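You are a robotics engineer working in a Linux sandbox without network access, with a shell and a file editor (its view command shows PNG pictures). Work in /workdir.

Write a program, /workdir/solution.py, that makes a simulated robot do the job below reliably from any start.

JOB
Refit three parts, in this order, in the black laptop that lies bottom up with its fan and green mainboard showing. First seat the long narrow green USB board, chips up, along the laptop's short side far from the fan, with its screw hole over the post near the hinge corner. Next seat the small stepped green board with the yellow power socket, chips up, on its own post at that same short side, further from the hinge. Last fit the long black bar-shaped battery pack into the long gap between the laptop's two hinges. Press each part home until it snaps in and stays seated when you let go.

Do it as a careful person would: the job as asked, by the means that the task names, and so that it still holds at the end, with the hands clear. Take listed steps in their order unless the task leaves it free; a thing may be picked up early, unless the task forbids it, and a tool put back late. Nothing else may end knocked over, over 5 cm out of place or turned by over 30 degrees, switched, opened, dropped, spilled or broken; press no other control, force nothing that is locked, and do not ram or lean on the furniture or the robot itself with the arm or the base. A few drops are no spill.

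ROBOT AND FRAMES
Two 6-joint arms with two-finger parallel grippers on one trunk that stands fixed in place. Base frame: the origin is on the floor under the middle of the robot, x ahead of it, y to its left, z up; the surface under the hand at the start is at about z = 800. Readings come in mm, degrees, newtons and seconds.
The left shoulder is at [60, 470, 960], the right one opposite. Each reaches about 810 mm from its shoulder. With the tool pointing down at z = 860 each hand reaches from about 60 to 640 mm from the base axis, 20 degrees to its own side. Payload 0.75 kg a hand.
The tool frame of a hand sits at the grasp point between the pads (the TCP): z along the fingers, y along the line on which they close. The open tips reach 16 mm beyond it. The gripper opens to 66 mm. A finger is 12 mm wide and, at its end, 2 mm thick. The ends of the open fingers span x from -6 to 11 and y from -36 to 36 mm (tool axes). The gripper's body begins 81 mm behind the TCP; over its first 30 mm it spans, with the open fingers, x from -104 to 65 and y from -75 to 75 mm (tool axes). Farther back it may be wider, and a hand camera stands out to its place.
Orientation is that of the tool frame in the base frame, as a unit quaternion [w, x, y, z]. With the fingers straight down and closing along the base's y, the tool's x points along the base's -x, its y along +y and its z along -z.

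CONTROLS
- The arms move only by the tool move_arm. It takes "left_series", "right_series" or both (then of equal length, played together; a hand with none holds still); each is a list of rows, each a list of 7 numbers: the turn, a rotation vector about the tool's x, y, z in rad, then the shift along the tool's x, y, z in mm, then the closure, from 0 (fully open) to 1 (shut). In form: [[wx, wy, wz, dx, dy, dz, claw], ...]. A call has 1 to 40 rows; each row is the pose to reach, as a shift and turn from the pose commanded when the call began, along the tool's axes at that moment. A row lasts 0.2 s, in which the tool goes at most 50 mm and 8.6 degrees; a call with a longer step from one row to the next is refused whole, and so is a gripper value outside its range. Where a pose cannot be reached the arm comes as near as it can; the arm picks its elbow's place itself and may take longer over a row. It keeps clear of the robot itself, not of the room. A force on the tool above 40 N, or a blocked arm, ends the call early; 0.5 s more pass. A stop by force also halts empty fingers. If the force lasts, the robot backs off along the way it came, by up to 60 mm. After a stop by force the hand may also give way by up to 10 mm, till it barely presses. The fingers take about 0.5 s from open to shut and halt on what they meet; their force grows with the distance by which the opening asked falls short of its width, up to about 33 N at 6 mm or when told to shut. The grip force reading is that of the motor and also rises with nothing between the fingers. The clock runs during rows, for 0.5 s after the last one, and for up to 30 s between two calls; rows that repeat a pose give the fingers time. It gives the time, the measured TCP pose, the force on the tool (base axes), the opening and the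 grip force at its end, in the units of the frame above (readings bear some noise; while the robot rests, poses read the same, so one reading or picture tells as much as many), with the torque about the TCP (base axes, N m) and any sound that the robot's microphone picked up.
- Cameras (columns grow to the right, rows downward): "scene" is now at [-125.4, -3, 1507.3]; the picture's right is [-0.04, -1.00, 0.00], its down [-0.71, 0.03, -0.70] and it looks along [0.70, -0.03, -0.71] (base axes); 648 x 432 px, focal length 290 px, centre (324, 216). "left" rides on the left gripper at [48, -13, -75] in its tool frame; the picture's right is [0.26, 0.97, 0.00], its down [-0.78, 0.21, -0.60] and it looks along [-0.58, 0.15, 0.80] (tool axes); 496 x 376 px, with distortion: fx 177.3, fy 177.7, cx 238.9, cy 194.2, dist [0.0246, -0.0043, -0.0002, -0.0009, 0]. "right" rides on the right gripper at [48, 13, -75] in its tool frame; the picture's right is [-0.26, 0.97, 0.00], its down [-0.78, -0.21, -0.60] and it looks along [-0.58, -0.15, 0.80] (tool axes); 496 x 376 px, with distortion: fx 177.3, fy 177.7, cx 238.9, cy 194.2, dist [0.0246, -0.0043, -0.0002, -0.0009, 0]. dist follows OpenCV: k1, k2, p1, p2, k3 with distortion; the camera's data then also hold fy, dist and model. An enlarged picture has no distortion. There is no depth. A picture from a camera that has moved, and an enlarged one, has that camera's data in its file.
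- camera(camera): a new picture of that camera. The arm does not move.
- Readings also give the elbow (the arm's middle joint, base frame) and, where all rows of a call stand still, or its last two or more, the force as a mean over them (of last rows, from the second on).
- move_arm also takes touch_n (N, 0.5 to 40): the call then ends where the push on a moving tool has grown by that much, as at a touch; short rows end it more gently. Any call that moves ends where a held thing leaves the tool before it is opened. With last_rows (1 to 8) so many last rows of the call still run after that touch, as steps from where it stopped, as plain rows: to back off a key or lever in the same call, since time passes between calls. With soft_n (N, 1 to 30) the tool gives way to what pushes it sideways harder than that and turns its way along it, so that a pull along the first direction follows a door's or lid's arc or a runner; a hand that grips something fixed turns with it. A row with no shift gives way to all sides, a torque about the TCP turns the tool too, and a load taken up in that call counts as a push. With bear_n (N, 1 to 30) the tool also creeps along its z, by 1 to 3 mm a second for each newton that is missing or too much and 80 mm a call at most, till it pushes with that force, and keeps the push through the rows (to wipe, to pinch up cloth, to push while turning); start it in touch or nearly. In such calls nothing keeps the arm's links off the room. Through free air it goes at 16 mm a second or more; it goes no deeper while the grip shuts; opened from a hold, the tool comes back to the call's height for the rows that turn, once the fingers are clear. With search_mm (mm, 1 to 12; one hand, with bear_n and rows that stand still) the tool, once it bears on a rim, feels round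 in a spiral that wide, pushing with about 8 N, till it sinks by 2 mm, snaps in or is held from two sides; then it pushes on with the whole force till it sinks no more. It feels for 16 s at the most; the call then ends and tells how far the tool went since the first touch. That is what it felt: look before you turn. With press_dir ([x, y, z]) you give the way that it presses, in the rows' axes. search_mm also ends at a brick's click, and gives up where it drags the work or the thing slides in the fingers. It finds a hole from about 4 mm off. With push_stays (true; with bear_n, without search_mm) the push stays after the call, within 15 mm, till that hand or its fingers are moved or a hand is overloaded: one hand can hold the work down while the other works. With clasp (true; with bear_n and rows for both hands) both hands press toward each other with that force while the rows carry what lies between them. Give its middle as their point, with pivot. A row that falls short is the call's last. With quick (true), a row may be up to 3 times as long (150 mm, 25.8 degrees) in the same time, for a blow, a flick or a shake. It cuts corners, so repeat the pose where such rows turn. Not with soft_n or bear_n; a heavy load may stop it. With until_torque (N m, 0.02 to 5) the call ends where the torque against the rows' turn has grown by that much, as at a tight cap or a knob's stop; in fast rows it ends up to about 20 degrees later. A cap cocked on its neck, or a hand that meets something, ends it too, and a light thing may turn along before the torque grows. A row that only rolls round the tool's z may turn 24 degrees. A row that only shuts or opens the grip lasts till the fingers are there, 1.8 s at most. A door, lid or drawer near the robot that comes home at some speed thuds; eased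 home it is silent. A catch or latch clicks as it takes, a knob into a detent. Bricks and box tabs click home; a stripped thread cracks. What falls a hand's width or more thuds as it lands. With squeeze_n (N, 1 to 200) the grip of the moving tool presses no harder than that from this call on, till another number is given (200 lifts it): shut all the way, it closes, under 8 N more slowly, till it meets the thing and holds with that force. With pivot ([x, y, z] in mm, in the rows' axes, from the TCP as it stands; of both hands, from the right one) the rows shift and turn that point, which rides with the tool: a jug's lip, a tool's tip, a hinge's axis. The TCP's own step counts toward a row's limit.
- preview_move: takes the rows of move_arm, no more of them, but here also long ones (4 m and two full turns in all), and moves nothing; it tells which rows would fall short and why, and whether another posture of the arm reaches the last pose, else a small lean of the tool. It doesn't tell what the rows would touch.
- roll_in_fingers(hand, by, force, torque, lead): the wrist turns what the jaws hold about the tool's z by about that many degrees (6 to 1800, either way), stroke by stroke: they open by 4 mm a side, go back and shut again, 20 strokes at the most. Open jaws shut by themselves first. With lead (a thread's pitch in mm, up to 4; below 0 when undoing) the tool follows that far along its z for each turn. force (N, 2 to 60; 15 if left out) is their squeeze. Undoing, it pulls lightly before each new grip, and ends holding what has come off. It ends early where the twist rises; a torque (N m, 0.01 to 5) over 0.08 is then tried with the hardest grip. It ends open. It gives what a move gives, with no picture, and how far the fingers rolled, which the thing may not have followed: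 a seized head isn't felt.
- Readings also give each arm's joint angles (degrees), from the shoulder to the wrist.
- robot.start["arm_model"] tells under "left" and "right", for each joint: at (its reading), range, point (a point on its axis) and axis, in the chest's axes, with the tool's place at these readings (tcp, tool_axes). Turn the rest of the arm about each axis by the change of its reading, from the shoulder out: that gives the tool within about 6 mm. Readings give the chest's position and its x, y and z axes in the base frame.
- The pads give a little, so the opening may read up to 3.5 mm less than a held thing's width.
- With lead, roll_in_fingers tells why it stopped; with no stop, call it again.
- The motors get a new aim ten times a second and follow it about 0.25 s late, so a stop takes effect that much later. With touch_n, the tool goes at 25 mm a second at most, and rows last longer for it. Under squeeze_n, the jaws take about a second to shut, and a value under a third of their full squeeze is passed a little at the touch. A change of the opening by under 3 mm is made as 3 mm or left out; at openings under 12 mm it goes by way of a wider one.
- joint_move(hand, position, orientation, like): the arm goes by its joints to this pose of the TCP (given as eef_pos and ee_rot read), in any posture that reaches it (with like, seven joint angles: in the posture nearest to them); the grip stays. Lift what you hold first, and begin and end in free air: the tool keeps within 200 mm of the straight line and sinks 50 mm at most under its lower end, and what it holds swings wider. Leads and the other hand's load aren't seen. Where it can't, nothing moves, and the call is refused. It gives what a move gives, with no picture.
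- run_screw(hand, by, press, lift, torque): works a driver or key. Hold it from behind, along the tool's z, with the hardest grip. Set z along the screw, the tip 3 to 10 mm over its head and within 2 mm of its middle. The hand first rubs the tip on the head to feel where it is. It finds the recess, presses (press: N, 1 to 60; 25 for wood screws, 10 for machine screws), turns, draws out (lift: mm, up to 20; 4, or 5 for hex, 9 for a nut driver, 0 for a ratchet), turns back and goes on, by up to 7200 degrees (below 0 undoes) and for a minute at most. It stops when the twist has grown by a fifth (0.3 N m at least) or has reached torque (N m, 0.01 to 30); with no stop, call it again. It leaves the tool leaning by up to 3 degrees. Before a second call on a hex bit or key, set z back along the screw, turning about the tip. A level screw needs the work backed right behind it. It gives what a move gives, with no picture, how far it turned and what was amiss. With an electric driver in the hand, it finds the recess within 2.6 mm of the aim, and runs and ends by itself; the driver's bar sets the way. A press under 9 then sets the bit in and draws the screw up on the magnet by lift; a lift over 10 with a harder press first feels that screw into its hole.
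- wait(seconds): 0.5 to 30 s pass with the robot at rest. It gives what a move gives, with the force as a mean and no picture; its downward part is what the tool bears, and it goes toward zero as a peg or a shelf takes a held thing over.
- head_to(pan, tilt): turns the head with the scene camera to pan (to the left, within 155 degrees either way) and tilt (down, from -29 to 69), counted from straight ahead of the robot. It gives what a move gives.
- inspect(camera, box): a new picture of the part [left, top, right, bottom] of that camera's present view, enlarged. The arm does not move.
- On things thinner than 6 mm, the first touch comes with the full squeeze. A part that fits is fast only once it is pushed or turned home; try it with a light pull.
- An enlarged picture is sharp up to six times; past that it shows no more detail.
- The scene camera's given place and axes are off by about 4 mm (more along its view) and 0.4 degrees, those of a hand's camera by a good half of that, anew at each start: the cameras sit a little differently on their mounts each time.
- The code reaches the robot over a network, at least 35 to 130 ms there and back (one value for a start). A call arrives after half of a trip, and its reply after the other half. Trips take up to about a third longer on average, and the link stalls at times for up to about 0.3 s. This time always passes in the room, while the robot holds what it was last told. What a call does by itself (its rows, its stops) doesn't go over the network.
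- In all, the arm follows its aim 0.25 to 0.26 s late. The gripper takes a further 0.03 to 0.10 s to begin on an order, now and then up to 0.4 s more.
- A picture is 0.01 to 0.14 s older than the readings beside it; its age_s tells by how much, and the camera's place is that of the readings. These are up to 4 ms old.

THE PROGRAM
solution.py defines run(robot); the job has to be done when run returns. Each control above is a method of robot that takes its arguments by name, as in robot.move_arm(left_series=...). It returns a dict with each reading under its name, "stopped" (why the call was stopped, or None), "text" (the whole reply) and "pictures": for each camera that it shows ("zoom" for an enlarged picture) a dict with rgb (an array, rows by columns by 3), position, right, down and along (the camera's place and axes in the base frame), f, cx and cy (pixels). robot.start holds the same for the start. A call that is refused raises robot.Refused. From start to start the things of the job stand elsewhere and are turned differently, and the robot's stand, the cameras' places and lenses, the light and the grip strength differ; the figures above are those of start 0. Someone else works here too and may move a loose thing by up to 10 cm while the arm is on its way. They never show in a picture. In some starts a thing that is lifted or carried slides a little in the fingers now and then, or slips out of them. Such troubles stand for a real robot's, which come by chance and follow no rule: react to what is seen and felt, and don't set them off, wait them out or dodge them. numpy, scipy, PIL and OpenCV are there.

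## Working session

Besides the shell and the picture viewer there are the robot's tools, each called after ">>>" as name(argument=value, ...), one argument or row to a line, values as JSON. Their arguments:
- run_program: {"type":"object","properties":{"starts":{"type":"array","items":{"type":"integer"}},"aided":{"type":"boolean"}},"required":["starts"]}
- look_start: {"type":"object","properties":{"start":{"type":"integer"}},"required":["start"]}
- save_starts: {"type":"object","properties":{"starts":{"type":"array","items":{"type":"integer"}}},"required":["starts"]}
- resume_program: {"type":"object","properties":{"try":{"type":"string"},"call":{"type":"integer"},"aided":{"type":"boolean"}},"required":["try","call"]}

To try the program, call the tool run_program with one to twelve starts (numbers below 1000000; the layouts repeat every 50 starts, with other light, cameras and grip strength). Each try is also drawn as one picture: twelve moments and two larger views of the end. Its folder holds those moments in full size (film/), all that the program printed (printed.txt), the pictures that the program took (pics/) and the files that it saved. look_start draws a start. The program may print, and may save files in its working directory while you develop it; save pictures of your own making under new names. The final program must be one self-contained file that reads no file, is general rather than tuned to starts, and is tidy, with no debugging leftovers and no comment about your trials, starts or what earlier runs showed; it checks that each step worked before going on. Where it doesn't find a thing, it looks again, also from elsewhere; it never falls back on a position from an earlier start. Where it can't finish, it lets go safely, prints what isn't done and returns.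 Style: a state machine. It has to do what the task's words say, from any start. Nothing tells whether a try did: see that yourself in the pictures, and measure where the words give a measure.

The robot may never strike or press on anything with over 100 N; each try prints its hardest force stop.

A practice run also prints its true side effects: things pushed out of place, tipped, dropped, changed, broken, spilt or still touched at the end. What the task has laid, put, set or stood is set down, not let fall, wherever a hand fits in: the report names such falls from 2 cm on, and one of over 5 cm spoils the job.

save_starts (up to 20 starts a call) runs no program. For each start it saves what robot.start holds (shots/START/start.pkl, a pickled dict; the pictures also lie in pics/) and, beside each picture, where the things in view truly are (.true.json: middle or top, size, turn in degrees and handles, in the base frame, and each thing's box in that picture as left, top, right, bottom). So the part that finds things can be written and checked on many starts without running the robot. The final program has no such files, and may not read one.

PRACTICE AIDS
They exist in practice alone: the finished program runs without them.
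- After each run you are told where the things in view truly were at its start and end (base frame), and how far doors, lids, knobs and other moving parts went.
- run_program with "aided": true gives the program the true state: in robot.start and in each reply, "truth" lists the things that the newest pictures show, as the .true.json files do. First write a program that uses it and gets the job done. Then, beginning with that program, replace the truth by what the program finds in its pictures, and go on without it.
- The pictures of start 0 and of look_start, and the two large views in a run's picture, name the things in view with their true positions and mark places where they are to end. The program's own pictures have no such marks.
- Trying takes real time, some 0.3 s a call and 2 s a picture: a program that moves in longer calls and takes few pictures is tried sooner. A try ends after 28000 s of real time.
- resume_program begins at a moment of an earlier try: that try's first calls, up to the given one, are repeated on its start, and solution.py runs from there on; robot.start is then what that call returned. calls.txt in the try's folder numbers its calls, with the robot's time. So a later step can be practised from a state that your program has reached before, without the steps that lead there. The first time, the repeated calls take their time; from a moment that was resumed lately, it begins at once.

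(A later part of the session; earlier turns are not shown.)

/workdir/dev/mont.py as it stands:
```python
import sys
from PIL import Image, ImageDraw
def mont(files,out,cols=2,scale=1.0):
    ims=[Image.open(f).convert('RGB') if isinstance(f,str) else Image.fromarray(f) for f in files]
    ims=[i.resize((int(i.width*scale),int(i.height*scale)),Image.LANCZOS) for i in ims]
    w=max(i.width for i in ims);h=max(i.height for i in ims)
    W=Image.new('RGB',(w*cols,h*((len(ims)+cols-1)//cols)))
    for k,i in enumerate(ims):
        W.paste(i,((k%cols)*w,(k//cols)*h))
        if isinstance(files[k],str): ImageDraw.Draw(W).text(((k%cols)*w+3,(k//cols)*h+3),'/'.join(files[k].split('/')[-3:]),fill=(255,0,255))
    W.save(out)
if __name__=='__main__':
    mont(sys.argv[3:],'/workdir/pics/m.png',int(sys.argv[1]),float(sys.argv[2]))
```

View /workdir/pics/end635.png

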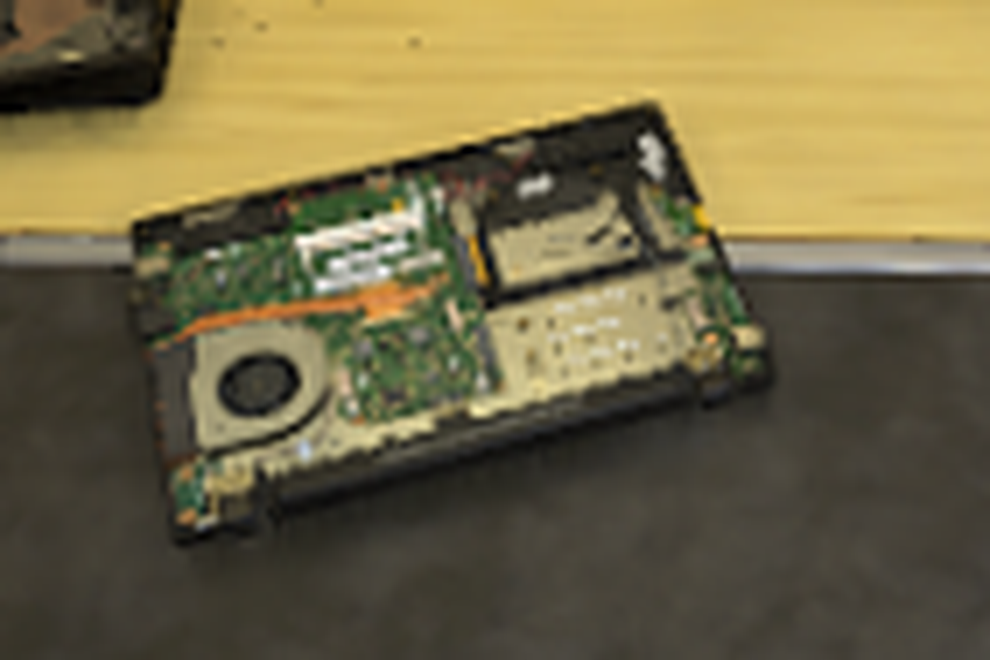

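```bash
cd /workdir; cat src/e_job.py
```

```text
# ---------------------------------------------------------------- the things

class Thing:
    """Something that the cameras can recognise by its drawing."""

    # Shares of its edges: enough to search no further, to know it anywhere, to know it where it is expected.
    SURE, CLEAR, LEAST = 0.78, 0.68, 0.6

    def __init__(self, name, shapes, spacing, lies=()):
        self.name, self.grain = name, 0.7 * spacing
        self.model, self.sketch = Model(shapes, spacing), Model(shapes, 3 * spacing)
        self.lies = ((0, 0, 0), *lies)      # how it may have come to rest: two tilts and the rise of its middle
        self.faces = [self]                 # the same thing with each side up that it is known by

    def find(self, picture, guess, spread, **options):
        share, place = self.match(picture, guess, spread, **options)
        if share < self.LEAST:
            raise Trouble(f"the {self.name} is not where it was")
        return place

    def match(self, picture, guess, spread, prior=None, span=10, turn=8):
        """The share of its edges that a picture confirms, and its place; the search widens while that is poor."""
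        share, place = refine(picture, self.model, guess, spread, prior)
        chance = np.random.default_rng(0)
        for trial in range(43):
            if share > self.SURE or trial >= 3 and share > self.CLEAR:
                break
            if trial < 3:
                start = self.shifted(picture, guess, self.model.centre, (0, 7, -7)[trial], 0, 0)
                starts = search(picture, self.sketch, start, span, turn, self.grain)
            elif trial % 4 == 3:
                start = self.shifted(picture, guess, self.model.centre, *chance.normal(0, (7, 8, 8)))
                starts = search(picture, self.sketch, start, span, turn, self.grain, keep=1)
            else:
                starts = [self.shifted(picture, place, chance.choice(self.model.points), *chance.normal(0, (7, 6, 6)))]
            for start in starts:
                fit = refine(picture, self.model, start, LOOSE, reaches=(10, 8, 6, 4, 3, 2, 2))
                if fit[0] > share + 0.03:
                    share, place = fit
        return share, place

    @staticmethod
    def shifted(picture, place, pivot, height, about_x, about_y):
        """A place tilted about a pivot and raised along the line of sight through it."""
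        toward = picture.camera[:3, 3] - apply(place, pivot)
        tilted = place @ pose(pivot) @ tilt(about_x, about_y) @ pose(-pivot)
        return pose(toward * height / max(toward[2], 50)) @ tilted


class Part(Thing):
    """A thing to be fitted, and how to handle it."""

    def __init__(self, name, shapes, spacing, *, seat, hulls, toe, yaw, lean, opening, width, berths,
                 spot=None, play=None, flank=None, firm=False, zoom=1.3, lies=(), front=None):
        super().__init__(name, shapes, spacing, lies)
        self.seat = seat                                    # its frame in the laptop
        self.hulls = [corners(*hull) for hull in hulls]     # boxes round it, the body first
        self.toe, self.yaw, self.lean = toe, yaw, lean      # where and how the fingers take it
        self.opening, self.width = opening, width           # the grip before and after shutting
        self.berths = [flat(x, y, 0) for x, y in berths]    # where beside the laptop it can be laid down
        self.spot = spot                                    # where a fingertip can press it
        self.play = play                                    # how far off its seat it may come down
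        self.firm = firm                                    # whether it is pushed home through the grip
        self.zoom = zoom                                    # of a picture that shows it with enough of the laptop
        self.front = front                                  # of a board that lies upside down: the board chips up
        # Toe, turn and lean of the fingers: for its way to the seat, and for fetching it from wherever it fell.
        self.holds = [(toe, 0, lean) for lean in (15, 25, 30, 35, 38, 41) if lean >= 35 or not front]
        sides = [(toe, 0), (toe, 180)] + [(np.add(flank, (0, -turn / 40, 0)), turn) for turn in (90, -90) if flank]
        self.odd_holds = [(*side, lean) for side in sides for lean in (0, 15, 25, 35, 41, 55)]
        foot = pose((*toe[:2], 0))                          # a board may be let go canted, which lengthens the reach
        self.cants, self.slants = ([foot @ tilt(*cant) @ inv(foot) for cant in (cants[:1] if firm else cants)]
                                   for cants in (SEAT_CANTS, TABLE_CANTS))
        if front:
            self.faces.append(front)
            front.faces.append(self)

    def misfit(self, error):
        """How far, sideways and upward, it is from its seat at this error."""
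        shifts = apply(error, self.hulls[0]) - self.hulls[0]
        centre = shifts.mean(axis=0)
        return max(np.hypot(*centre[:2]), 0.6 * np.hypot(*shifts[:, :2].T).max()), centre[2]


LOOSE, KNOWN = (8, 8, 8, 5, 5, 5), (3, 3, 2, 1.5, 1.5, 3)
SEAT_CANTS = ((0, 0), (4, 0), (-4, 0), (8, 0), (-8, 0), (8, -3), (-8, -3), (12, -3), (-12, -3))
TABLE_CANTS = ((0, 0), (0, -20), (0, 20), (15, 0), (-15, 0))
LAPTOP = Thing("laptop", LAPTOP_SHAPES, 2)
LAPTOP_SIZE, LAPTOP_FLOOR, LAPTOP_RIM, LAPTOP_TOP = np.array([118, 170]), 12, 15.5, 18
BESIDE, LEANING = ((-90, -215), (-40, -215), (10, -215)), ((35, 0, 6), (-35, 0, 6))
PLUG = (26, 13, 8)      # the end of the battery's plug

# The boards sit so near the laptop's rim that the fingers have to let go of them before the press.
USB = Part("USB board", USB_SHAPES, 1, seat=flat(-78.15, -142.35, 12.7), hulls=[(-33, 80, -28, 9, 0, 5)],
           toe=(-9, -19.4, 2.6), yaw=0, lean=35, opening=23, width=13, berths=BESIDE, spot=(28, -10, 1), play=1.2)
JACK = Part("power socket board", JACK_SHAPES, 0.7, seat=flat(40.75, -143.85, 10.3), hulls=[(-40, 5, -25, 5, 0, 6)],
            toe=(-32, -13.7, 2.9), yaw=0, lean=35, opening=30, width=19, berths=BESIDE, spot=(-21, -12.5, 5.3),
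            play=1.1, flank=(-29.5, -19.5, 2.5), lies=LEANING)
# In place of a seat, a board that lies upside down has a spot on the table where it can be turned over.
JACK_BACK = Part(JACK.name, JACK_BACK_SHAPES, 0.7, seat=flat(-40, -240, 0), hulls=[(-40, 4, -4, 25, 1.5, 6.6)],
                 toe=(-31, 17.3, 2.8), yaw=0, lean=38, opening=26, width=13.5, berths=[(x, -240) for x, _ in BESIDE],
                 flank=(-29.5, 17.5, 2.8), lies=LEANING, front=JACK)
# The battery is lowered a little off the wall of its gap.
BATTERY = Part("battery pack", BATTERY_SHAPES, 1, seat=flat(-109, -0.3, 7.2),
               hulls=[(-10, 10, -114, 114, 0, 18), (0, 26, 1, 25, 4, 12)],
               toe=(0, -5, 8), yaw=-90, lean=25, opening=36, width=18.5, berths=[(-175, 0)], spot=(0, 0, 18),
               play=0.8, firm=True, zoom=1.05, lies=[(0, -25, 2), (0, -90, 1)])
PARTS = [USB, JACK, BATTERY]


# ---------------------------------------------------------------- the job

# An arm, its tool in the part's frame, the part's place, the joints to start from, how easily it is reached, and what
# speaks against it.
Grasp = namedtuple("Grasp", "arm tool place joints ease cost")


class Job:
    """The state machine: each state does one step, checks it and returns the next state."""

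    PARKS = {"left": (430, 380, 1040), "right": (430, -330, 1040)}
    VIEWS = ((480, -170), (450, 170))
    ATTEMPTS = 20           # setbacks borne for one part
    PINCH = 6               # N; the grip on a board
    TOUCH = 9               # N; an upward force reading beyond the joints' friction
    EASY = 48               # degrees; the elbow's bend from which the arm is not near its stretch
    STRAINED = 40           # the bend under which the joints' friction reads as nearly an overload
    DETOUR = 10             # degrees of that bend which a change of hands has to gain
    ROOM = 30               # what the open fingers need between the grip and the laptop's wall
    SLIDE = 30              # how far the laptop may be pushed to bring a seat into reach
    CARRY = LAPTOP_TOP + 14

    def __init__(self, robot):
        self.link = Link(robot)
        self.arms = {side: Arm(self.link, side) for side in self.PARKS}
        self.arm = self.arms["right"]
        self.todo = list(PARTS)
        self.surveyed = {}      # rough places of the things
        self.laptop = None      # the laptop, the present part and the table under it by the working hand's camera
        self.place = None
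        self.ground = None
        self.grasp_pose = None  # the tool in the part's frame, as planned
        self.tried = []         # such poses that have not led to a grip
        self.held = None        # the part in the tool's frame, while it is gripped
        self.span = None        # the fingers' opening in that grip
        self.fumbles = 0        # how often something has gone wrong in that grip
        self.cant = None        # how it is tilted over its seat
        self.berth = None       # where on the table the part can be laid down
        self.clear = False      # whether it was found flat on the table, with room round it
        self.relayed = False    # whether it is on its way to the other hand
        self.pressed = False    # whether it has been pressed since it was laid on its seat
        self.slid = False       # whether the laptop has been pushed
        self.setbacks = 0

    @property
    def part(self):
        return self.todo[0]

    @property
    def seat(self):
        return self.laptop @ self.part.seat

    @property
    def snapped(self):
        return self.link.sounds[-1:] == ["snap"]

    def run(self):
        state = self.prepare
        while state:
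            try:
                state = state()
            except Trouble as trouble:
                self.set_back(f"{state.__name__}: {trouble}")
                state = self.recover if self.setbacks < self.ATTEMPTS + 5 else None
        print("Not done: " + ", ".join(part.name for part in self.todo) if self.todo else "All three parts are seated.")

    def set_back(self, reason):
        print(reason)
        self.setbacks += 1

    # ---- states

    def prepare(self):
        """Take both hands out of the head camera's way and measure their cameras."""
        for arm in self.arms.values():
            for lean in (55, 65, 45):
                self.park(arm, lean)
                if arm.calibrate():
                    break
        return self.survey

    def survey(self):
        """Find the laptop and the parts with the head camera."""
        self.link("head_to", pan=(0, 12, -12)[self.setbacks % 3], tilt=50)
        camera = camera_frame(self.link("camera", camera="scene")["pictures"]["scene"])

        def look(point, zoom):
            return self.link.enlarge("scene", camera, point, zoom)

        for thing in (LAPTOP, *self.todo):
            stops = [(500, 30, 2)] if thing is LAPTOP else [(*stop, 5) for stop in self.last_seen(thing)]
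            stops += [(*view, 3) for view in self.VIEWS]
            if not self.spot(thing, look, stops):
                if thing is LAPTOP:
                    raise Trouble("the laptop is not in sight")
                if thing is self.part:
                    return self.seek
            self.laptop = self.surveyed[LAPTOP]
        return self.plan

    def seek(self):
        """Look for the part from close by, with the hands' cameras."""
        for x, y in (*self.last_seen(self.part), self.seat[:2, 3], *self.VIEWS):
            views = [(arm, flat(x, y, TABLE + 90, arm.bearing((x, y)) + turn) @ hand((-50, 0, 0), 0, 35))
                     for arm in self.arms.values() for turn in (-30, 30)]
            arm, view = max(views, key=lambda option: option[0].bend(option[1]))
            if not arm.bend(view):
                continue
            self.change_to(arm)
            arm.swing(view)
            arm.grip(66)
            if self.spot(self.part, lambda point, zoom: arm.look(point, zoom / 3), [(x, y, 4.5)]):
                return self.plan
        self.setbacks += 6
        raise Trouble(f"the {self.part.name} is not in sight")

    def plan(self):
        """Choose the arm, its grasp and the part's way."""
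        if self.part not in self.surveyed:
            return self.recover
        self.laptop, self.place, self.pressed = self.surveyed[LAPTOP], self.surveyed[self.part], False
        if self.part.firm and self.place[2, 2] < 0.5:
            return self.roll_back
        if self.needs_slide():
            return self.slide_laptop
        arm = self.choose_route()
        if arm is None:
            raise Trouble(f"the {self.part.name} is out of reach")
        self.change_to(arm)
        return self.approach

    def approach(self):
        """Bring the hand over the part and find it with the hand's camera."""
        arm, part, expected = self.arm, self.part, self.place
        arm.swing(arm.above(expected @ self.grasp_pose, 110))
        arm.move(arm.above(expected @ self.grasp_pose, 55))
        arm.grip(part.opening + 20)
        self.place = part.find(arm.look(apply(expected, part.model.centre), 1.8), expected, LOOSE, span=45, turn=15)
        lies_flat = min(expected[2, 2], self.place[2, 2]) > np.cos(np.radians(11))
        self.clear = lies_flat and self.gap(apply(expected, part.toe)) > self.ROOM
        return self.grasp if self.clear else self.inspect

    def grasp(self):
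        """Lower the open fingers round the part and shut them."""
        arm, part = self.arm, self.part
        arm.grip(part.opening - 5 * (len(self.tried) % 2))     # a finger that came down on something may now pass it
        self.tried.append(self.grasp_pose)
        self.steer(self.sight_grasp, clear=8, tolerance=1.6, heights=(-0.9, 0.9))
        arm.grip(0, squeeze_n=200 if part.firm else self.PINCH)
        if not -2.6 < arm.opening - part.width < 5:
            raise Trouble(f"the fingers missed the {part.name}")
        self.sight_grasp()
        self.held, self.span, self.fumbles, self.tried = inv(arm.pose) @ self.place, arm.opening, 0, []
        if self.snapped:
            return self.release
        ground = self.place if self.clear else self.laptop
        self.ground = ground @ flat(*(inv(ground) @ arm.pose)[:2, 3], 0, -heading(ground))
        if self.clear and not self.relayed:
            self.berth = self.place
        elif self.berth is None:
            self.berth = self.laptop @ part.berths[0]
        return self.lay_down if self.relayed else self.turn_over if part.front else self.carry

    def carry(self):
        """Bring the part over its seat."""
        over = up(self.CARRY) @ self.level(self.seat)
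        self.transport(over @ self.choose_cant(over, self.part.cants) @ inv(self.held))
        return self.land

    def land(self):
        """Lower the part on to its seat and, if it bears that, push it home through the grip."""
        part, self.cant, self.pressed = self.part, None, False
< truncated lines 284-439 >
...3:
                return self.lay_down if arm.opening > self.span - 3 else self.topple
            else:
                self.lower(arm.pose)
        self.withdraw(arm)
        return self.survey if self.todo and self.setbacks < self.ATTEMPTS else self.finish

    def finish(self):
        """Take the hands clear."""
        for arm in self.arms.values():
            self.withdraw(arm)

    # ---- moves that the states share

    def park(self, arm, lean=55):
        arm.swing(flat(*self.PARKS[arm.side], 180) @ tilt(180, -lean))

    def withdraw(self, arm):
        """Take a hand from wherever it is to its parking place."""
        if arm.pose[2, 3] < TABLE + 60:
            if arm.closure == 1:
                arm.grip(arm.opening + 7)
            arm.move(arm.above(arm.pose, 30), step=8)
        if arm.pose[2, 3] < TABLE + 120:
            arm.move(arm.above(arm.pose, 60))
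        self.park(arm)

    def change_to(self, arm):
        if arm is not self.arm:
            self.withdraw(self.arm)
            self.arm = arm

    def transport(self, goal):
        """Lift the held part just clear of the laptop and bring the tool over a goal."""
        arm = self.arm
        arm.move(arm.above(arm.pose, max(self.CARRY - self.clearance(arm.pose), 0)), step=8)
        self.check_grip()
        arm.move(up(self.CARRY - self.clearance(goal)) @ goal, step=20)
        self.check_grip()

    def set_down(self, tool):
        self.transport(tool)
        self.lower(tool)

    def lower(self, tool):
        """Lower the held part, under a tool pose, until it touches down."""
        arm, goal = self.arm, up(-self.clearance(tool)) @ tool
        self.surveyed[self.part], self.held = goal @ self.held, None
        top = 10 + LAPTOP_TOP * (self.gap(apply(goal, TOE)) < self.ROOM)
        arm.settle(up(top) @ goal)
        for height in range(top - 4, -16, -2):
            if arm.force[2] < self.TOUCH:
                arm.nudge(up(height) @ goal)

    def steer(self, sight, clear, tolerance, heights):
        """Come squarely down on the goal that sight measures; below the height clear, only while in line with it."""
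        arm, loose = self.arm, not self.snapped
        for count in range(30):
            base, tool, across, height = sight()
            slack = 1 + count / 20
            touching = height < clear and arm.force[2] > self.TOUCH
            down = heights[0] * slack < height < heights[1] * slack + (1 if touching else 0)
            if loose and self.snapped or down and across < tolerance * slack:
                return
            if height > clear + 14:
                arm.settle(base @ up(clear + 8) @ tool)
            elif height > clear + 3 or across > 3 * tolerance or touching:
                arm.settle(base @ up(clear) @ tool)
            elif across > tolerance * slack:
                arm.nudge(base @ up(max(height, 3.5)) @ tool)
            else:
                arm.nudge(base @ up(max(height - 3, 0)) @ tool)
        raise Trouble("the hand does not come down where it should")

    def push(self):
        """Press down ever harder until the part snaps in, then ease off to a light touch; tells whether it did."""
        arm, down = self.arm, -self.laptop[:3, 2]
        start = arm.joints
        for newtons in range(4, 29, 3):
            if self.snapped or np.linalg.norm(arm.force) > 33:
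                break
            arm.lean_on(start, newtons * down)
        arm.lean_on(arm.joints, down)
        return self.snapped

    # ---- choices and checks

    def gap(self, points):
        """How far points lie outside the laptop's outline."""
        return (np.abs(apply(inv(self.laptop), points)[..., :2]) - LAPTOP_SIZE).max(axis=-1)

    def crowding(self, tool):
        """How far the open fingers, at a tool pose beside the laptop, would reach into its wall or the table."""
        finger = np.linspace(*np.split(FINGER_HULLS[0], 2), 50).reshape(-1, 3) + (0, self.part.opening / 2, 0)
        points = apply(tool, np.vstack([finger, finger * (1, -1, 1)]))
        heights = apply(inv(self.laptop), points)[:, 2]
        return -min(self.gap(points[heights < LAPTOP_RIM]).min(initial=0), 3 * heights.min())

    def level(self, place):
        """The frame on the table under a place, level as the working hand sees it."""
        return flat(*(place - self.ground)[:2, 3], 0) @ self.ground @ flat(0, 0, 0, heading(place))

    def clearance(self, tool):
        """How high the held part's lowest corner is over the table at a tool pose."""
        return apply(inv(self.level(tool)) @ tool @ self.held, self.part.hulls[0])[:, 2].min()

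    def ease(self, arm, *tools, joints=None):
        """The elbow's least bend through some tool poses; 0 where out of reach or the gripper's body would touch."""
        body = np.vstack([apply(tool, BODY) for tool in tools])
        floor = np.maximum(LAPTOP_TOP * (self.gap(body) < 8), STAND_TOP * (body[:, 0] < STAND_FRONT))
        if np.any(apply(inv(self.laptop), body)[:, 2] < floor + 4):
            return 0.0
        return arm.bend(*tools, joints=joints)

    def needs_slide(self):
        """Whether the seat is at the end of both arms' reach, and the laptop may and can be pushed nearer."""
        part = self.part
        if self.slid or 0 < self.gap(apply(self.place, part.toe)) < self.ROOM + self.SLIDE:
            return False
        return all(self.ease(arm, self.seat @ cant @ hand(toe, part.yaw, lean)) < self.STRAINED
                   for cant in part.cants for toe, _, lean in part.holds for arm in self.arms.values())

    def grasps(self, place, holds, hovering=False):
        """The Grasps in which an arm can take the part at a place; hovering: with the working hand over it."""
        part, options = self.part, []
        arms, joints = ([self.arm], self.arm.joints) if hovering else (self.arms.values(), None)
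        beside = 0 < self.gap(apply(place, part.toe)) < self.ROOM
        rolls = (0, 6, -6, 12, -12) if self.setbacks else (0,)
        for arm, (toe, turn, lean), roll in product(arms, holds, rolls):
            tool = hand(toe, part.yaw + turn, lean, roll)
            cost = 2 * abs(roll) + abs(lean - part.lean) / 20 + 4 * bool(turn)
            cost += 8 * self.crowding(place @ tool) if beside else 0
            cost += 15 * sum(angle(inv(tool) @ tried) < 45 for tried in self.tried if place is self.place)
            ease = self.ease(arm, place @ tool, joints=joints)
            if ease:
                options.append(Grasp(arm, tool, place, joints, ease, cost))
        return options

    def choose_grasp(self, grasps, ends):
        """The merit, grasp and end of the best way to one of some ends, which are pairs of a place and its cost."""
        def merit(grasp, end, ease):
            return min(ease, self.EASY) + ease / 1000 - grasp.cost - end[1]

        best = (-999, None, None)
        for grasp, end in sorted(product(grasps, ends), key=lambda pair: -merit(*pair, pair[0].ease)):
            if merit(grasp, end, grasp.ease) <= best[0]:
                break
            first, last = grasp.place @ grasp.tool, up(2) @ end[0] @ grasp.tool
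            ease = self.ease(grasp.arm, first, up(self.CARRY) @ blend(first, last, 0.5), last, joints=grasp.joints)
            if ease and merit(grasp, end, ease) > best[0]:
                best = merit(grasp, end, ease), grasp, end[0]
        return best

    def choose_route(self, hovering=False):
        """Choose the grasp, and a berth if the part had better be laid down on the way; gives the arm, or None."""
        part, self.relayed = self.part, False
        seats = [(self.seat @ cant, angle(cant)) for cant in part.cants]
        grasps = self.grasps(self.place, part.holds, hovering)
        merit, grasp, _ = self.choose_grasp(grasps, seats)
        if merit < self.EASY - self.DETOUR and self.setbacks:
            grasps += self.grasps(self.place, part.odd_holds, hovering)
        middle = pose(part.hulls[0].mean(axis=0))
        spins = [middle @ flat(0, 0, 0, turn) @ inv(middle) for turn in range(-135, 136, 45)]
        for site in self.laptop @ part.berths:
            if merit < self.EASY - self.DETOUR:
                berths = [(site @ spin @ cant, angle(spin) / 3 + angle(cant)) for spin in spins for cant in part.slants
                          if self.gap(apply(site @ spin, part.hulls[0])).min() > 10
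                          and part.misfit(inv(site @ spin) @ self.place)[0] > 10]
                first = self.choose_grasp(grasps, berths)
                onward = self.choose_grasp(self.grasps(site, part.holds), seats)
                detour = min(first[0], onward[0]) - self.DETOUR
                if detour > merit:
                    merit, (_, grasp, self.berth), self.relayed = detour, first, True
        self.grasp_pose = grasp and grasp.tool
        return grasp and grasp.arm

    def choose_cant(self, place, cants):
        """The least tilt of the held part over a place that the arm's reach asks for."""
        arm = self.arm
        eases = [self.ease(arm, up(2) @ place @ cant @ inv(self.held), joints=arm.joints) for cant in cants]
        if not any(eases):
            raise Trouble(f"the {self.part.name} cannot be brought to its place as it is held")
        return cants[np.argmax([min(ease, self.EASY) - angle(cant) - 99 * (not ease)
                                for ease, cant in zip(eases, cants)])]

    def choose_tip(self):
        """The tool's pose, in the part's frame, in which the arm best presses it."""
        part, arm, options = self.part, self.arm, []
        spot = apply(inv(self.laptop) @ self.place, part.spot)
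        for turn, lean, roll in product(range(-50, 51, 10), (part.lean, 40, 44, 47), (0, 10, -10)):
            tool = self.laptop @ hand(spot, part.yaw + turn, lean, roll)
            ease = self.ease(arm, tool, joints=arm.joints)
            options.append((min(ease, self.EASY + 10 * (not roll)) - abs(turn) / 10 - lean / 3 - abs(roll) / 3, tool))
        return inv(self.place) @ max(options, key=lambda option: option[0])[1]

    def check_grip(self):
        if self.arm.opening < self.span - 3:
            raise Trouble(f"the {self.part.name} has slipped in the fingers")

    # ---- looks

    def last_seen(self, thing):
        return [apply(self.surveyed[thing], thing.model.centre)[:2]] if thing in self.surveyed else []

    def spot(self, thing, look, stops):
        """Note a thing's place and which side is up, from its best sighting; tells whether there is one."""
        best = 0
        for share, face, place in self.sightings(thing, look, stops):
            if share > best:
                best, found = share, (face, place)
            if best > thing.SURE:
                break
        if best:
            face, self.surveyed[face] = found
            self.todo = [face if part is thing else part for part in self.todo]
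        return best > 0

    def sightings(self, thing, look, stops):
        """The share, face and place of whatever looks like a thing in the views at some stops (x, y, zoom)."""
        for x, y, zoom in stops:
            view = look((x, y, TABLE), zoom)
            for face in thing.faces:
                whole, middle = face is LAPTOP, face.model.centre
                for option in search(view, face.sketch, flat(x, y, TABLE), 850 / zoom, 180, 3 if whole else 1.5):
                    picture = look(apply(option, middle), 4 if whole else 6)
                    for *tilts, rise in face.lies:
                        rested = tilt(*tilts) @ pose(-middle)
                        share, place = face.match(picture, option @ pose(middle) @ rested, LOOSE, span=6)
                        eye = (inv(place) @ picture.camera)[:3, 3]
                        if share > face.CLEAR and eye[2] > np.linalg.norm(eye) / 3:     # edge on, it fits any line
                            yield share, face, self.grounded(face, picture, place, rested, rise)

    def grounded(self, thing, picture, place, rested, rise):
        """A place seen from afar, moved along the line of sight to the height at which the thing must lie."""
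        middle = thing.model.centre
        eye, centre = picture.camera[:3, 3], apply(place, middle)
        height = TABLE + middle[2] + rise + (0 if thing is LAPTOP else LAPTOP_FLOOR * (self.gap(centre) < 0))
        centre = eye + (centre - eye) * (height - eye[2]) / (centre - eye)[2]
        usual = flat(*centre, heading(place @ inv(rested))) @ rested
        askew = angle(inv(usual) @ place) > 15
        return pose(centre, place[:3, :3]) @ pose(-middle) if askew else usual

    def sight_grasp(self):
        """Look at the part; gives its place, the tool's goal in that, and how far off it is, sideways and upward."""
        arm, part = self.arm, self.part
        self.place = part.find(arm.look(apply(self.place, part.model.centre), 1.6), self.place, KNOWN, turn=15)
        miss = apply(inv(self.place) @ arm.pose, TOE) - apply(self.grasp_pose, TOE)
        return self.place, self.grasp_pose, np.hypot(*miss[:2]), miss[2]

    def wide_view(self):
        """A picture of the part with enough of the laptop."""
        middle = apply(self.place, self.part.model.centre)
        inward = self.laptop[:3, 3] - middle
        return self.arm.look(middle + 18 * inward / np.linalg.norm(inward), self.part.zoom)

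    def sight_laptop(self, picture):
        for hull in self.part.hulls:
            picture.hide(apply(self.place, hull))
        self.laptop = LAPTOP.find(picture, self.laptop, LOOSE, span=45)

    def sight_seat(self):
        """Look at the held part; gives its seat, the tool's goal in that, and how far off the part is."""
        self.check_grip()
        part, self.place = self.part, self.arm.pose @ self.held
        picture = self.wide_view()
        self.place = part.find(picture, self.place, KNOWN)
        before, self.held = self.held, inv(self.arm.pose) @ self.place
        self.sight_laptop(picture)
        if self.cant is None or angle(inv(before) @ self.held) > 6:
            self.cant = self.choose_cant(self.seat, part.cants)
        tips = apply(part.seat @ self.cant @ inv(self.held), [TOE + (0, side * part.width / 2, 0) for side in (1, -1)])
        rise = max(LAPTOP_RIM - tips[:, 2].min(), -apply(self.cant, part.hulls[0])[:, 2].min())
        goal = up(rise) @ self.cant
        return self.seat, goal @ inv(self.held), *part.misfit(inv(self.seat) @ self.place @ inv(goal))

    def sight_lying(self):
        """Look at the part where it lies; gives how far, sideways and upward, it is from its seat."""
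        self.sight_laptop(self.wide_view())
        picture = self.arm.look(apply(self.place, self.part.model.centre), 1.8)
        near = self.part.misfit(inv(self.seat) @ self.place)[0] < 8
        self.place = self.part.find(picture, self.place, KNOWN, prior=self.seat if near else None)
        return self.part.misfit(inv(self.seat) @ self.place)


def run(robot):
    Job(robot).run()
```

```bash
cd /workdir; P=runs/088_start632/pics; python3 dev/mont.py 3 0.9 $P/121_zoom.png $P/123_zoom.png $P/129_zoom.png $P/136_zoom.png $P/137_zoom.png $P/152_zoom.png; sed -n 95,130p runs/088_start632/calls.txt | tr '\n' ';'; cat runs/088_start632/printed.txt
```

```text
95 116.7 s inspect;96 118.8 s move_arm;97 120.0 s move_arm;98 121.3 s move_arm;99 121.4 s inspect;100 123.0 s move_arm;101 123.1 s inspect;102 124.6 s move_arm;103 124.7 s inspect;104 127.2 s move_arm;105 129.3 s move_arm;106 131.3 s move_arm;107 131.4 s inspect;108 131.5 s inspect;109 133.4 s move_arm;110 134.7 s move_arm;111 135.9 s move_arm;112 137.1 s move_arm;113 138.5 s move_arm;114 138.6 s inspect;115 138.8 s inspect;116 142.8 s move_arm;117 144.2 s move_arm;118 145.5 s move_arm;119 146.7 s move_arm;120 147.9 s move_arm;121 149.1 s move_arm;122 150.6 s move_arm;123 152.0 s move_arm;124 153.4 s move_arm;125 155.4 s move_arm;126 157.4 s move_arm;127 157.6 s inspect;128 157.7 s inspect;129 159.3 s move_arm;130 161.2 s move_arm;All three parts are seated.
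```

View /workdir/pics/m.png

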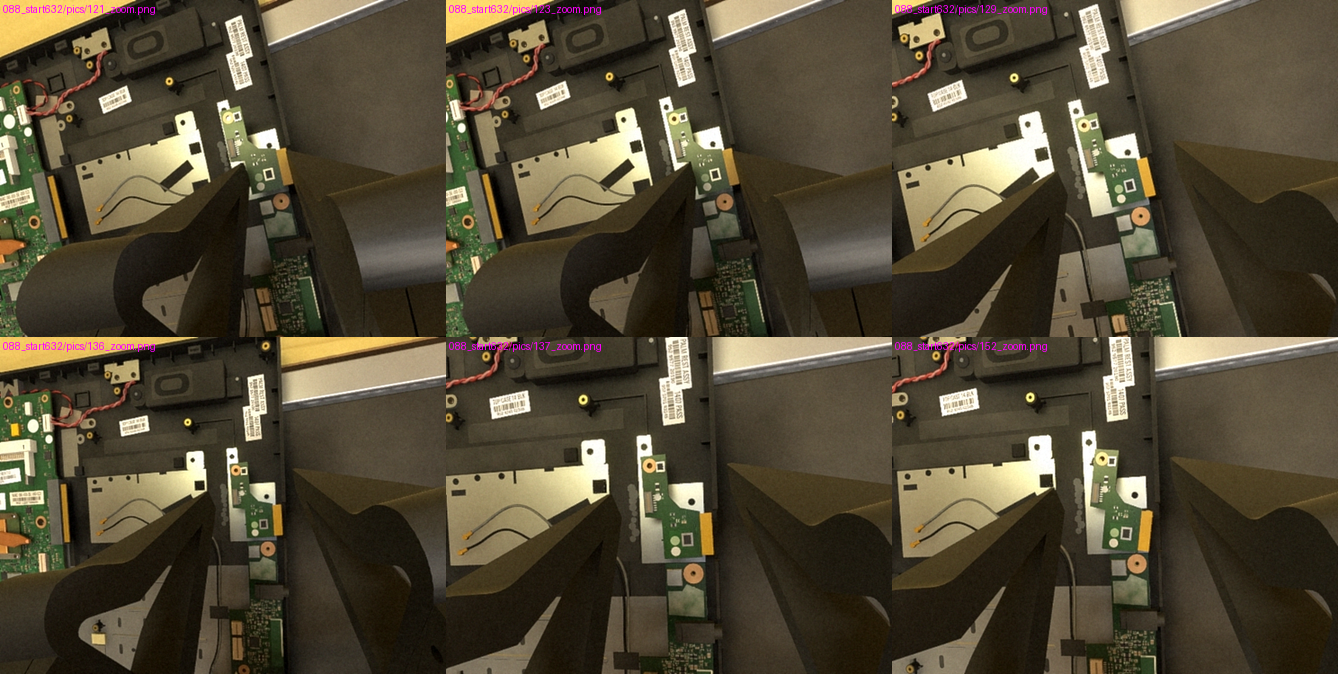

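```bash
cd /workdir; sed -n 278,445p src/e_job.py
```

```text
        self.transport(over @ self.choose_cant(over, self.part.cants) @ inv(self.held))
        return self.land

    def land(self):
        """Lower the part on to its seat and, if it bears that, push it home through the grip."""
        part, self.cant, self.pressed = self.part, None, False
        for tries_left in (2, 1, 0):
            self.steer(self.sight_seat, clear=6, tolerance=part.play, heights=(-5, 2))
            if not part.firm or self.push() or not tries_left:
                break
            self.arm.move(self.arm.above(self.arm.pose, 8), step=4)
        return self.release

    def release(self):
        """Let go and rise. The grip on a seated part is slackened first, since a jolt can spring it out."""
        arm = self.arm
        self.place, self.held = arm.pose @ self.held, None
        if self.snapped:
            arm.grip(arm.opening - 1)
        arm.grip(self.part.opening)
        arm.move(arm.above(arm.pose, 25), step=6)
        return self.inspect

    def inspect(self):
        """With the hand off the part, decide whether it is done, needs a press or has to be laid anew."""
        part = self.part
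        self.arm.grip(part.opening + 10)
        self.surveyed[part], self.clear = self.place, False
        across, height = self.sight_lying()
        if self.snapped:
            if across > 3 or height > 3:
                raise Trouble(f"the {part.name} was heard to snap in but is not seen in its seat")
            return self.next_part
        twist = abs(heading(inv(self.seat) @ self.place))
        if across < 2.5 and height < 4 and twist < 4 + self.setbacks / 4 and not (self.pressed or part.front):
            return self.press
        self.set_back(f"the {part.name} lies loose")
        if self.setbacks >= self.ATTEMPTS:
            return self.finish
        if self.choose_route(hovering=True):
            return self.grasp
        self.surveyed[part] = self.surveyed[LAPTOP] @ inv(self.laptop) @ self.place
        self.withdraw(self.arm)
        return self.plan

    def press(self):
        """Press the part home with the shut fingertips."""
        arm, tip, self.pressed = self.arm, self.choose_tip(), True
        arm.settle(up(15) @ self.place @ tip)
        self.sight_lying()
        arm.grip(0)
        arm.settle(up(6) @ self.place @ tip)
        for height in (3, 0, -2):
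            if arm.force[2] < self.TOUCH and not self.snapped:
                arm.nudge(up(height) @ self.place @ tip)
        self.push()
        arm.move(arm.above(arm.pose, 25), step=6)
        return self.inspect

    def next_part(self):
        self.todo.pop(0)
        self.link.sounds.clear()
        self.setbacks, self.berth = 0, None
        self.arm.move(self.arm.above(self.arm.pose, 60))
        return self.plan if self.todo else self.finish

    def lay_down(self):
        """Set the held part down on the table."""
        self.setbacks += 1
        berth = self.level(self.berth)
        self.set_down(berth @ self.choose_cant(berth, self.part.slants) @ inv(self.held))
        return self.recover

    def turn_over(self):
        """Roll the wrist until the board hangs by one end, and drag the other over the table to lay it chips up."""
        arm, part = self.arm, self.part
        length = part.hulls[0][:, 0].max() - part.toe[0]

        def tools(site):
            glide = [site @ hand((x, 0, length + z), 180, -52) for x, z in ((20, 12), (-30, -4), (-45, -14))]
            return site @ hand((20, 0, length + 12), 0, part.lean), *glide

        def ease(site):
            ahead, *glide = tools(site)
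            return min(self.ease(arm, ahead, joints=arm.joints), self.ease(arm, *glide), self.EASY)

        sites = self.laptop @ part.berths
        site = max((self.level(site) @ flat(0, 0, 0, turn) for turn in (0, -25, 25, 50) for site in sites), key=ease)
        self.set_back(f"the {part.name} is upside down")
        if not ease(site):
            return self.lay_down
        ahead, hanging, *glide = tools(site)
        self.transport(ahead)
        arm.move(ahead)
        arm.swing(hanging)
        self.check_grip()
        self.surveyed[part], self.held = site, None
        arm.settle(hanging)
        for tool in glide:
            arm.move(tool, step=4)
        return self.recover

    def topple(self):
        """Stand a board that has rolled on edge in the fingers on the table, and tip it over chips up."""
        arm, part, pivot = self.arm, self.part, pose(self.part.toe)
        way = 1 if part.front else -1
        self.held, self.span = self.held @ pivot @ tilt(90, 0) @ inv(pivot), arm.opening
        tools = [up(10) @ self.level(berth) @ hand(part.toe, part.yaw, 30, way * roll)
                 for roll in (30, 22) for berth in (self.berth, *self.laptop @ part.berths)]
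        self.set_down(max(tools, key=lambda tool: min(self.ease(arm, tool, joints=arm.joints), self.EASY)))
        arm.grip(24)
        arm.move(pose(-15 * way * self.berth[:3, 1] + (0, 0, 6)) @ arm.pose, step=4)
        return self.recover

    def roll_back(self):
        """Roll a battery that lies on its side upright again, by sweeping the shut fingers against its plug."""
        part = self.part

        def tool(ahead, height):
            plug = flat(*apply(self.place, PLUG), heading(self.place @ tilt(0, 90)))
            return plug @ hand((ahead, 0, height), part.yaw, part.lean)

        arm = max(self.arms.values(), key=lambda arm: arm.bend(tool(-70, 50), tool(30, -8)))
        self.change_to(arm)
        self.set_back(f"the {part.name} lies on its side")
        arm.swing(tool(-70, 50))
        self.sight_laptop(self.wide_view())
        self.place = self.laptop @ inv(self.surveyed[LAPTOP]) @ self.place
        arm.grip(0)
        arm.settle(tool(-22, -8))
        arm.move(tool(25, -8), step=4)
        return self.recover

    def slide_laptop(self):
        """Push the laptop's fan side, clear of the clock battery, to bring the seat a little nearer the right arm."""
        arm, run_up = self.arms["left"], 15

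        def tool(height):
            return self.laptop @ hand((18, LAPTOP_SIZE[1] + run_up + 9, height), -65, 30)

        self.change_to(arm)
        arm.swing(tool(110))
        for height in (70, 35):
            arm.settle(tool(height))
            self.sight_laptop(arm.look(apply(self.laptop, (0, 60, LAPTOP_FLOOR)), 1.05))
        arm.grip(0)
        arm.settle(tool(8))
        self.slid = True
        arm.sweep(run_up + self.SLIDE)
        return self.recover

    def recover(self):
        """Get the hand free and look at everything anew."""
        arm = self.arm
        if self.held is not None:
            arm.grip(0)
            self.fumbles += 1
            if arm.opening < 2:
                self.surveyed[self.part], self.held = arm.pose @ self.held, None
            elif self.snapped:
                return self.release
            elif self.fumbles < 3:
                return self.lay_down if arm.opening > self.span - 3 else self.topple
            else:
                self.lower(arm.pose)
        self.withdraw(arm)
        return self.survey if self.todo and self.setbacks < self.ATTEMPTS else self.finish
```

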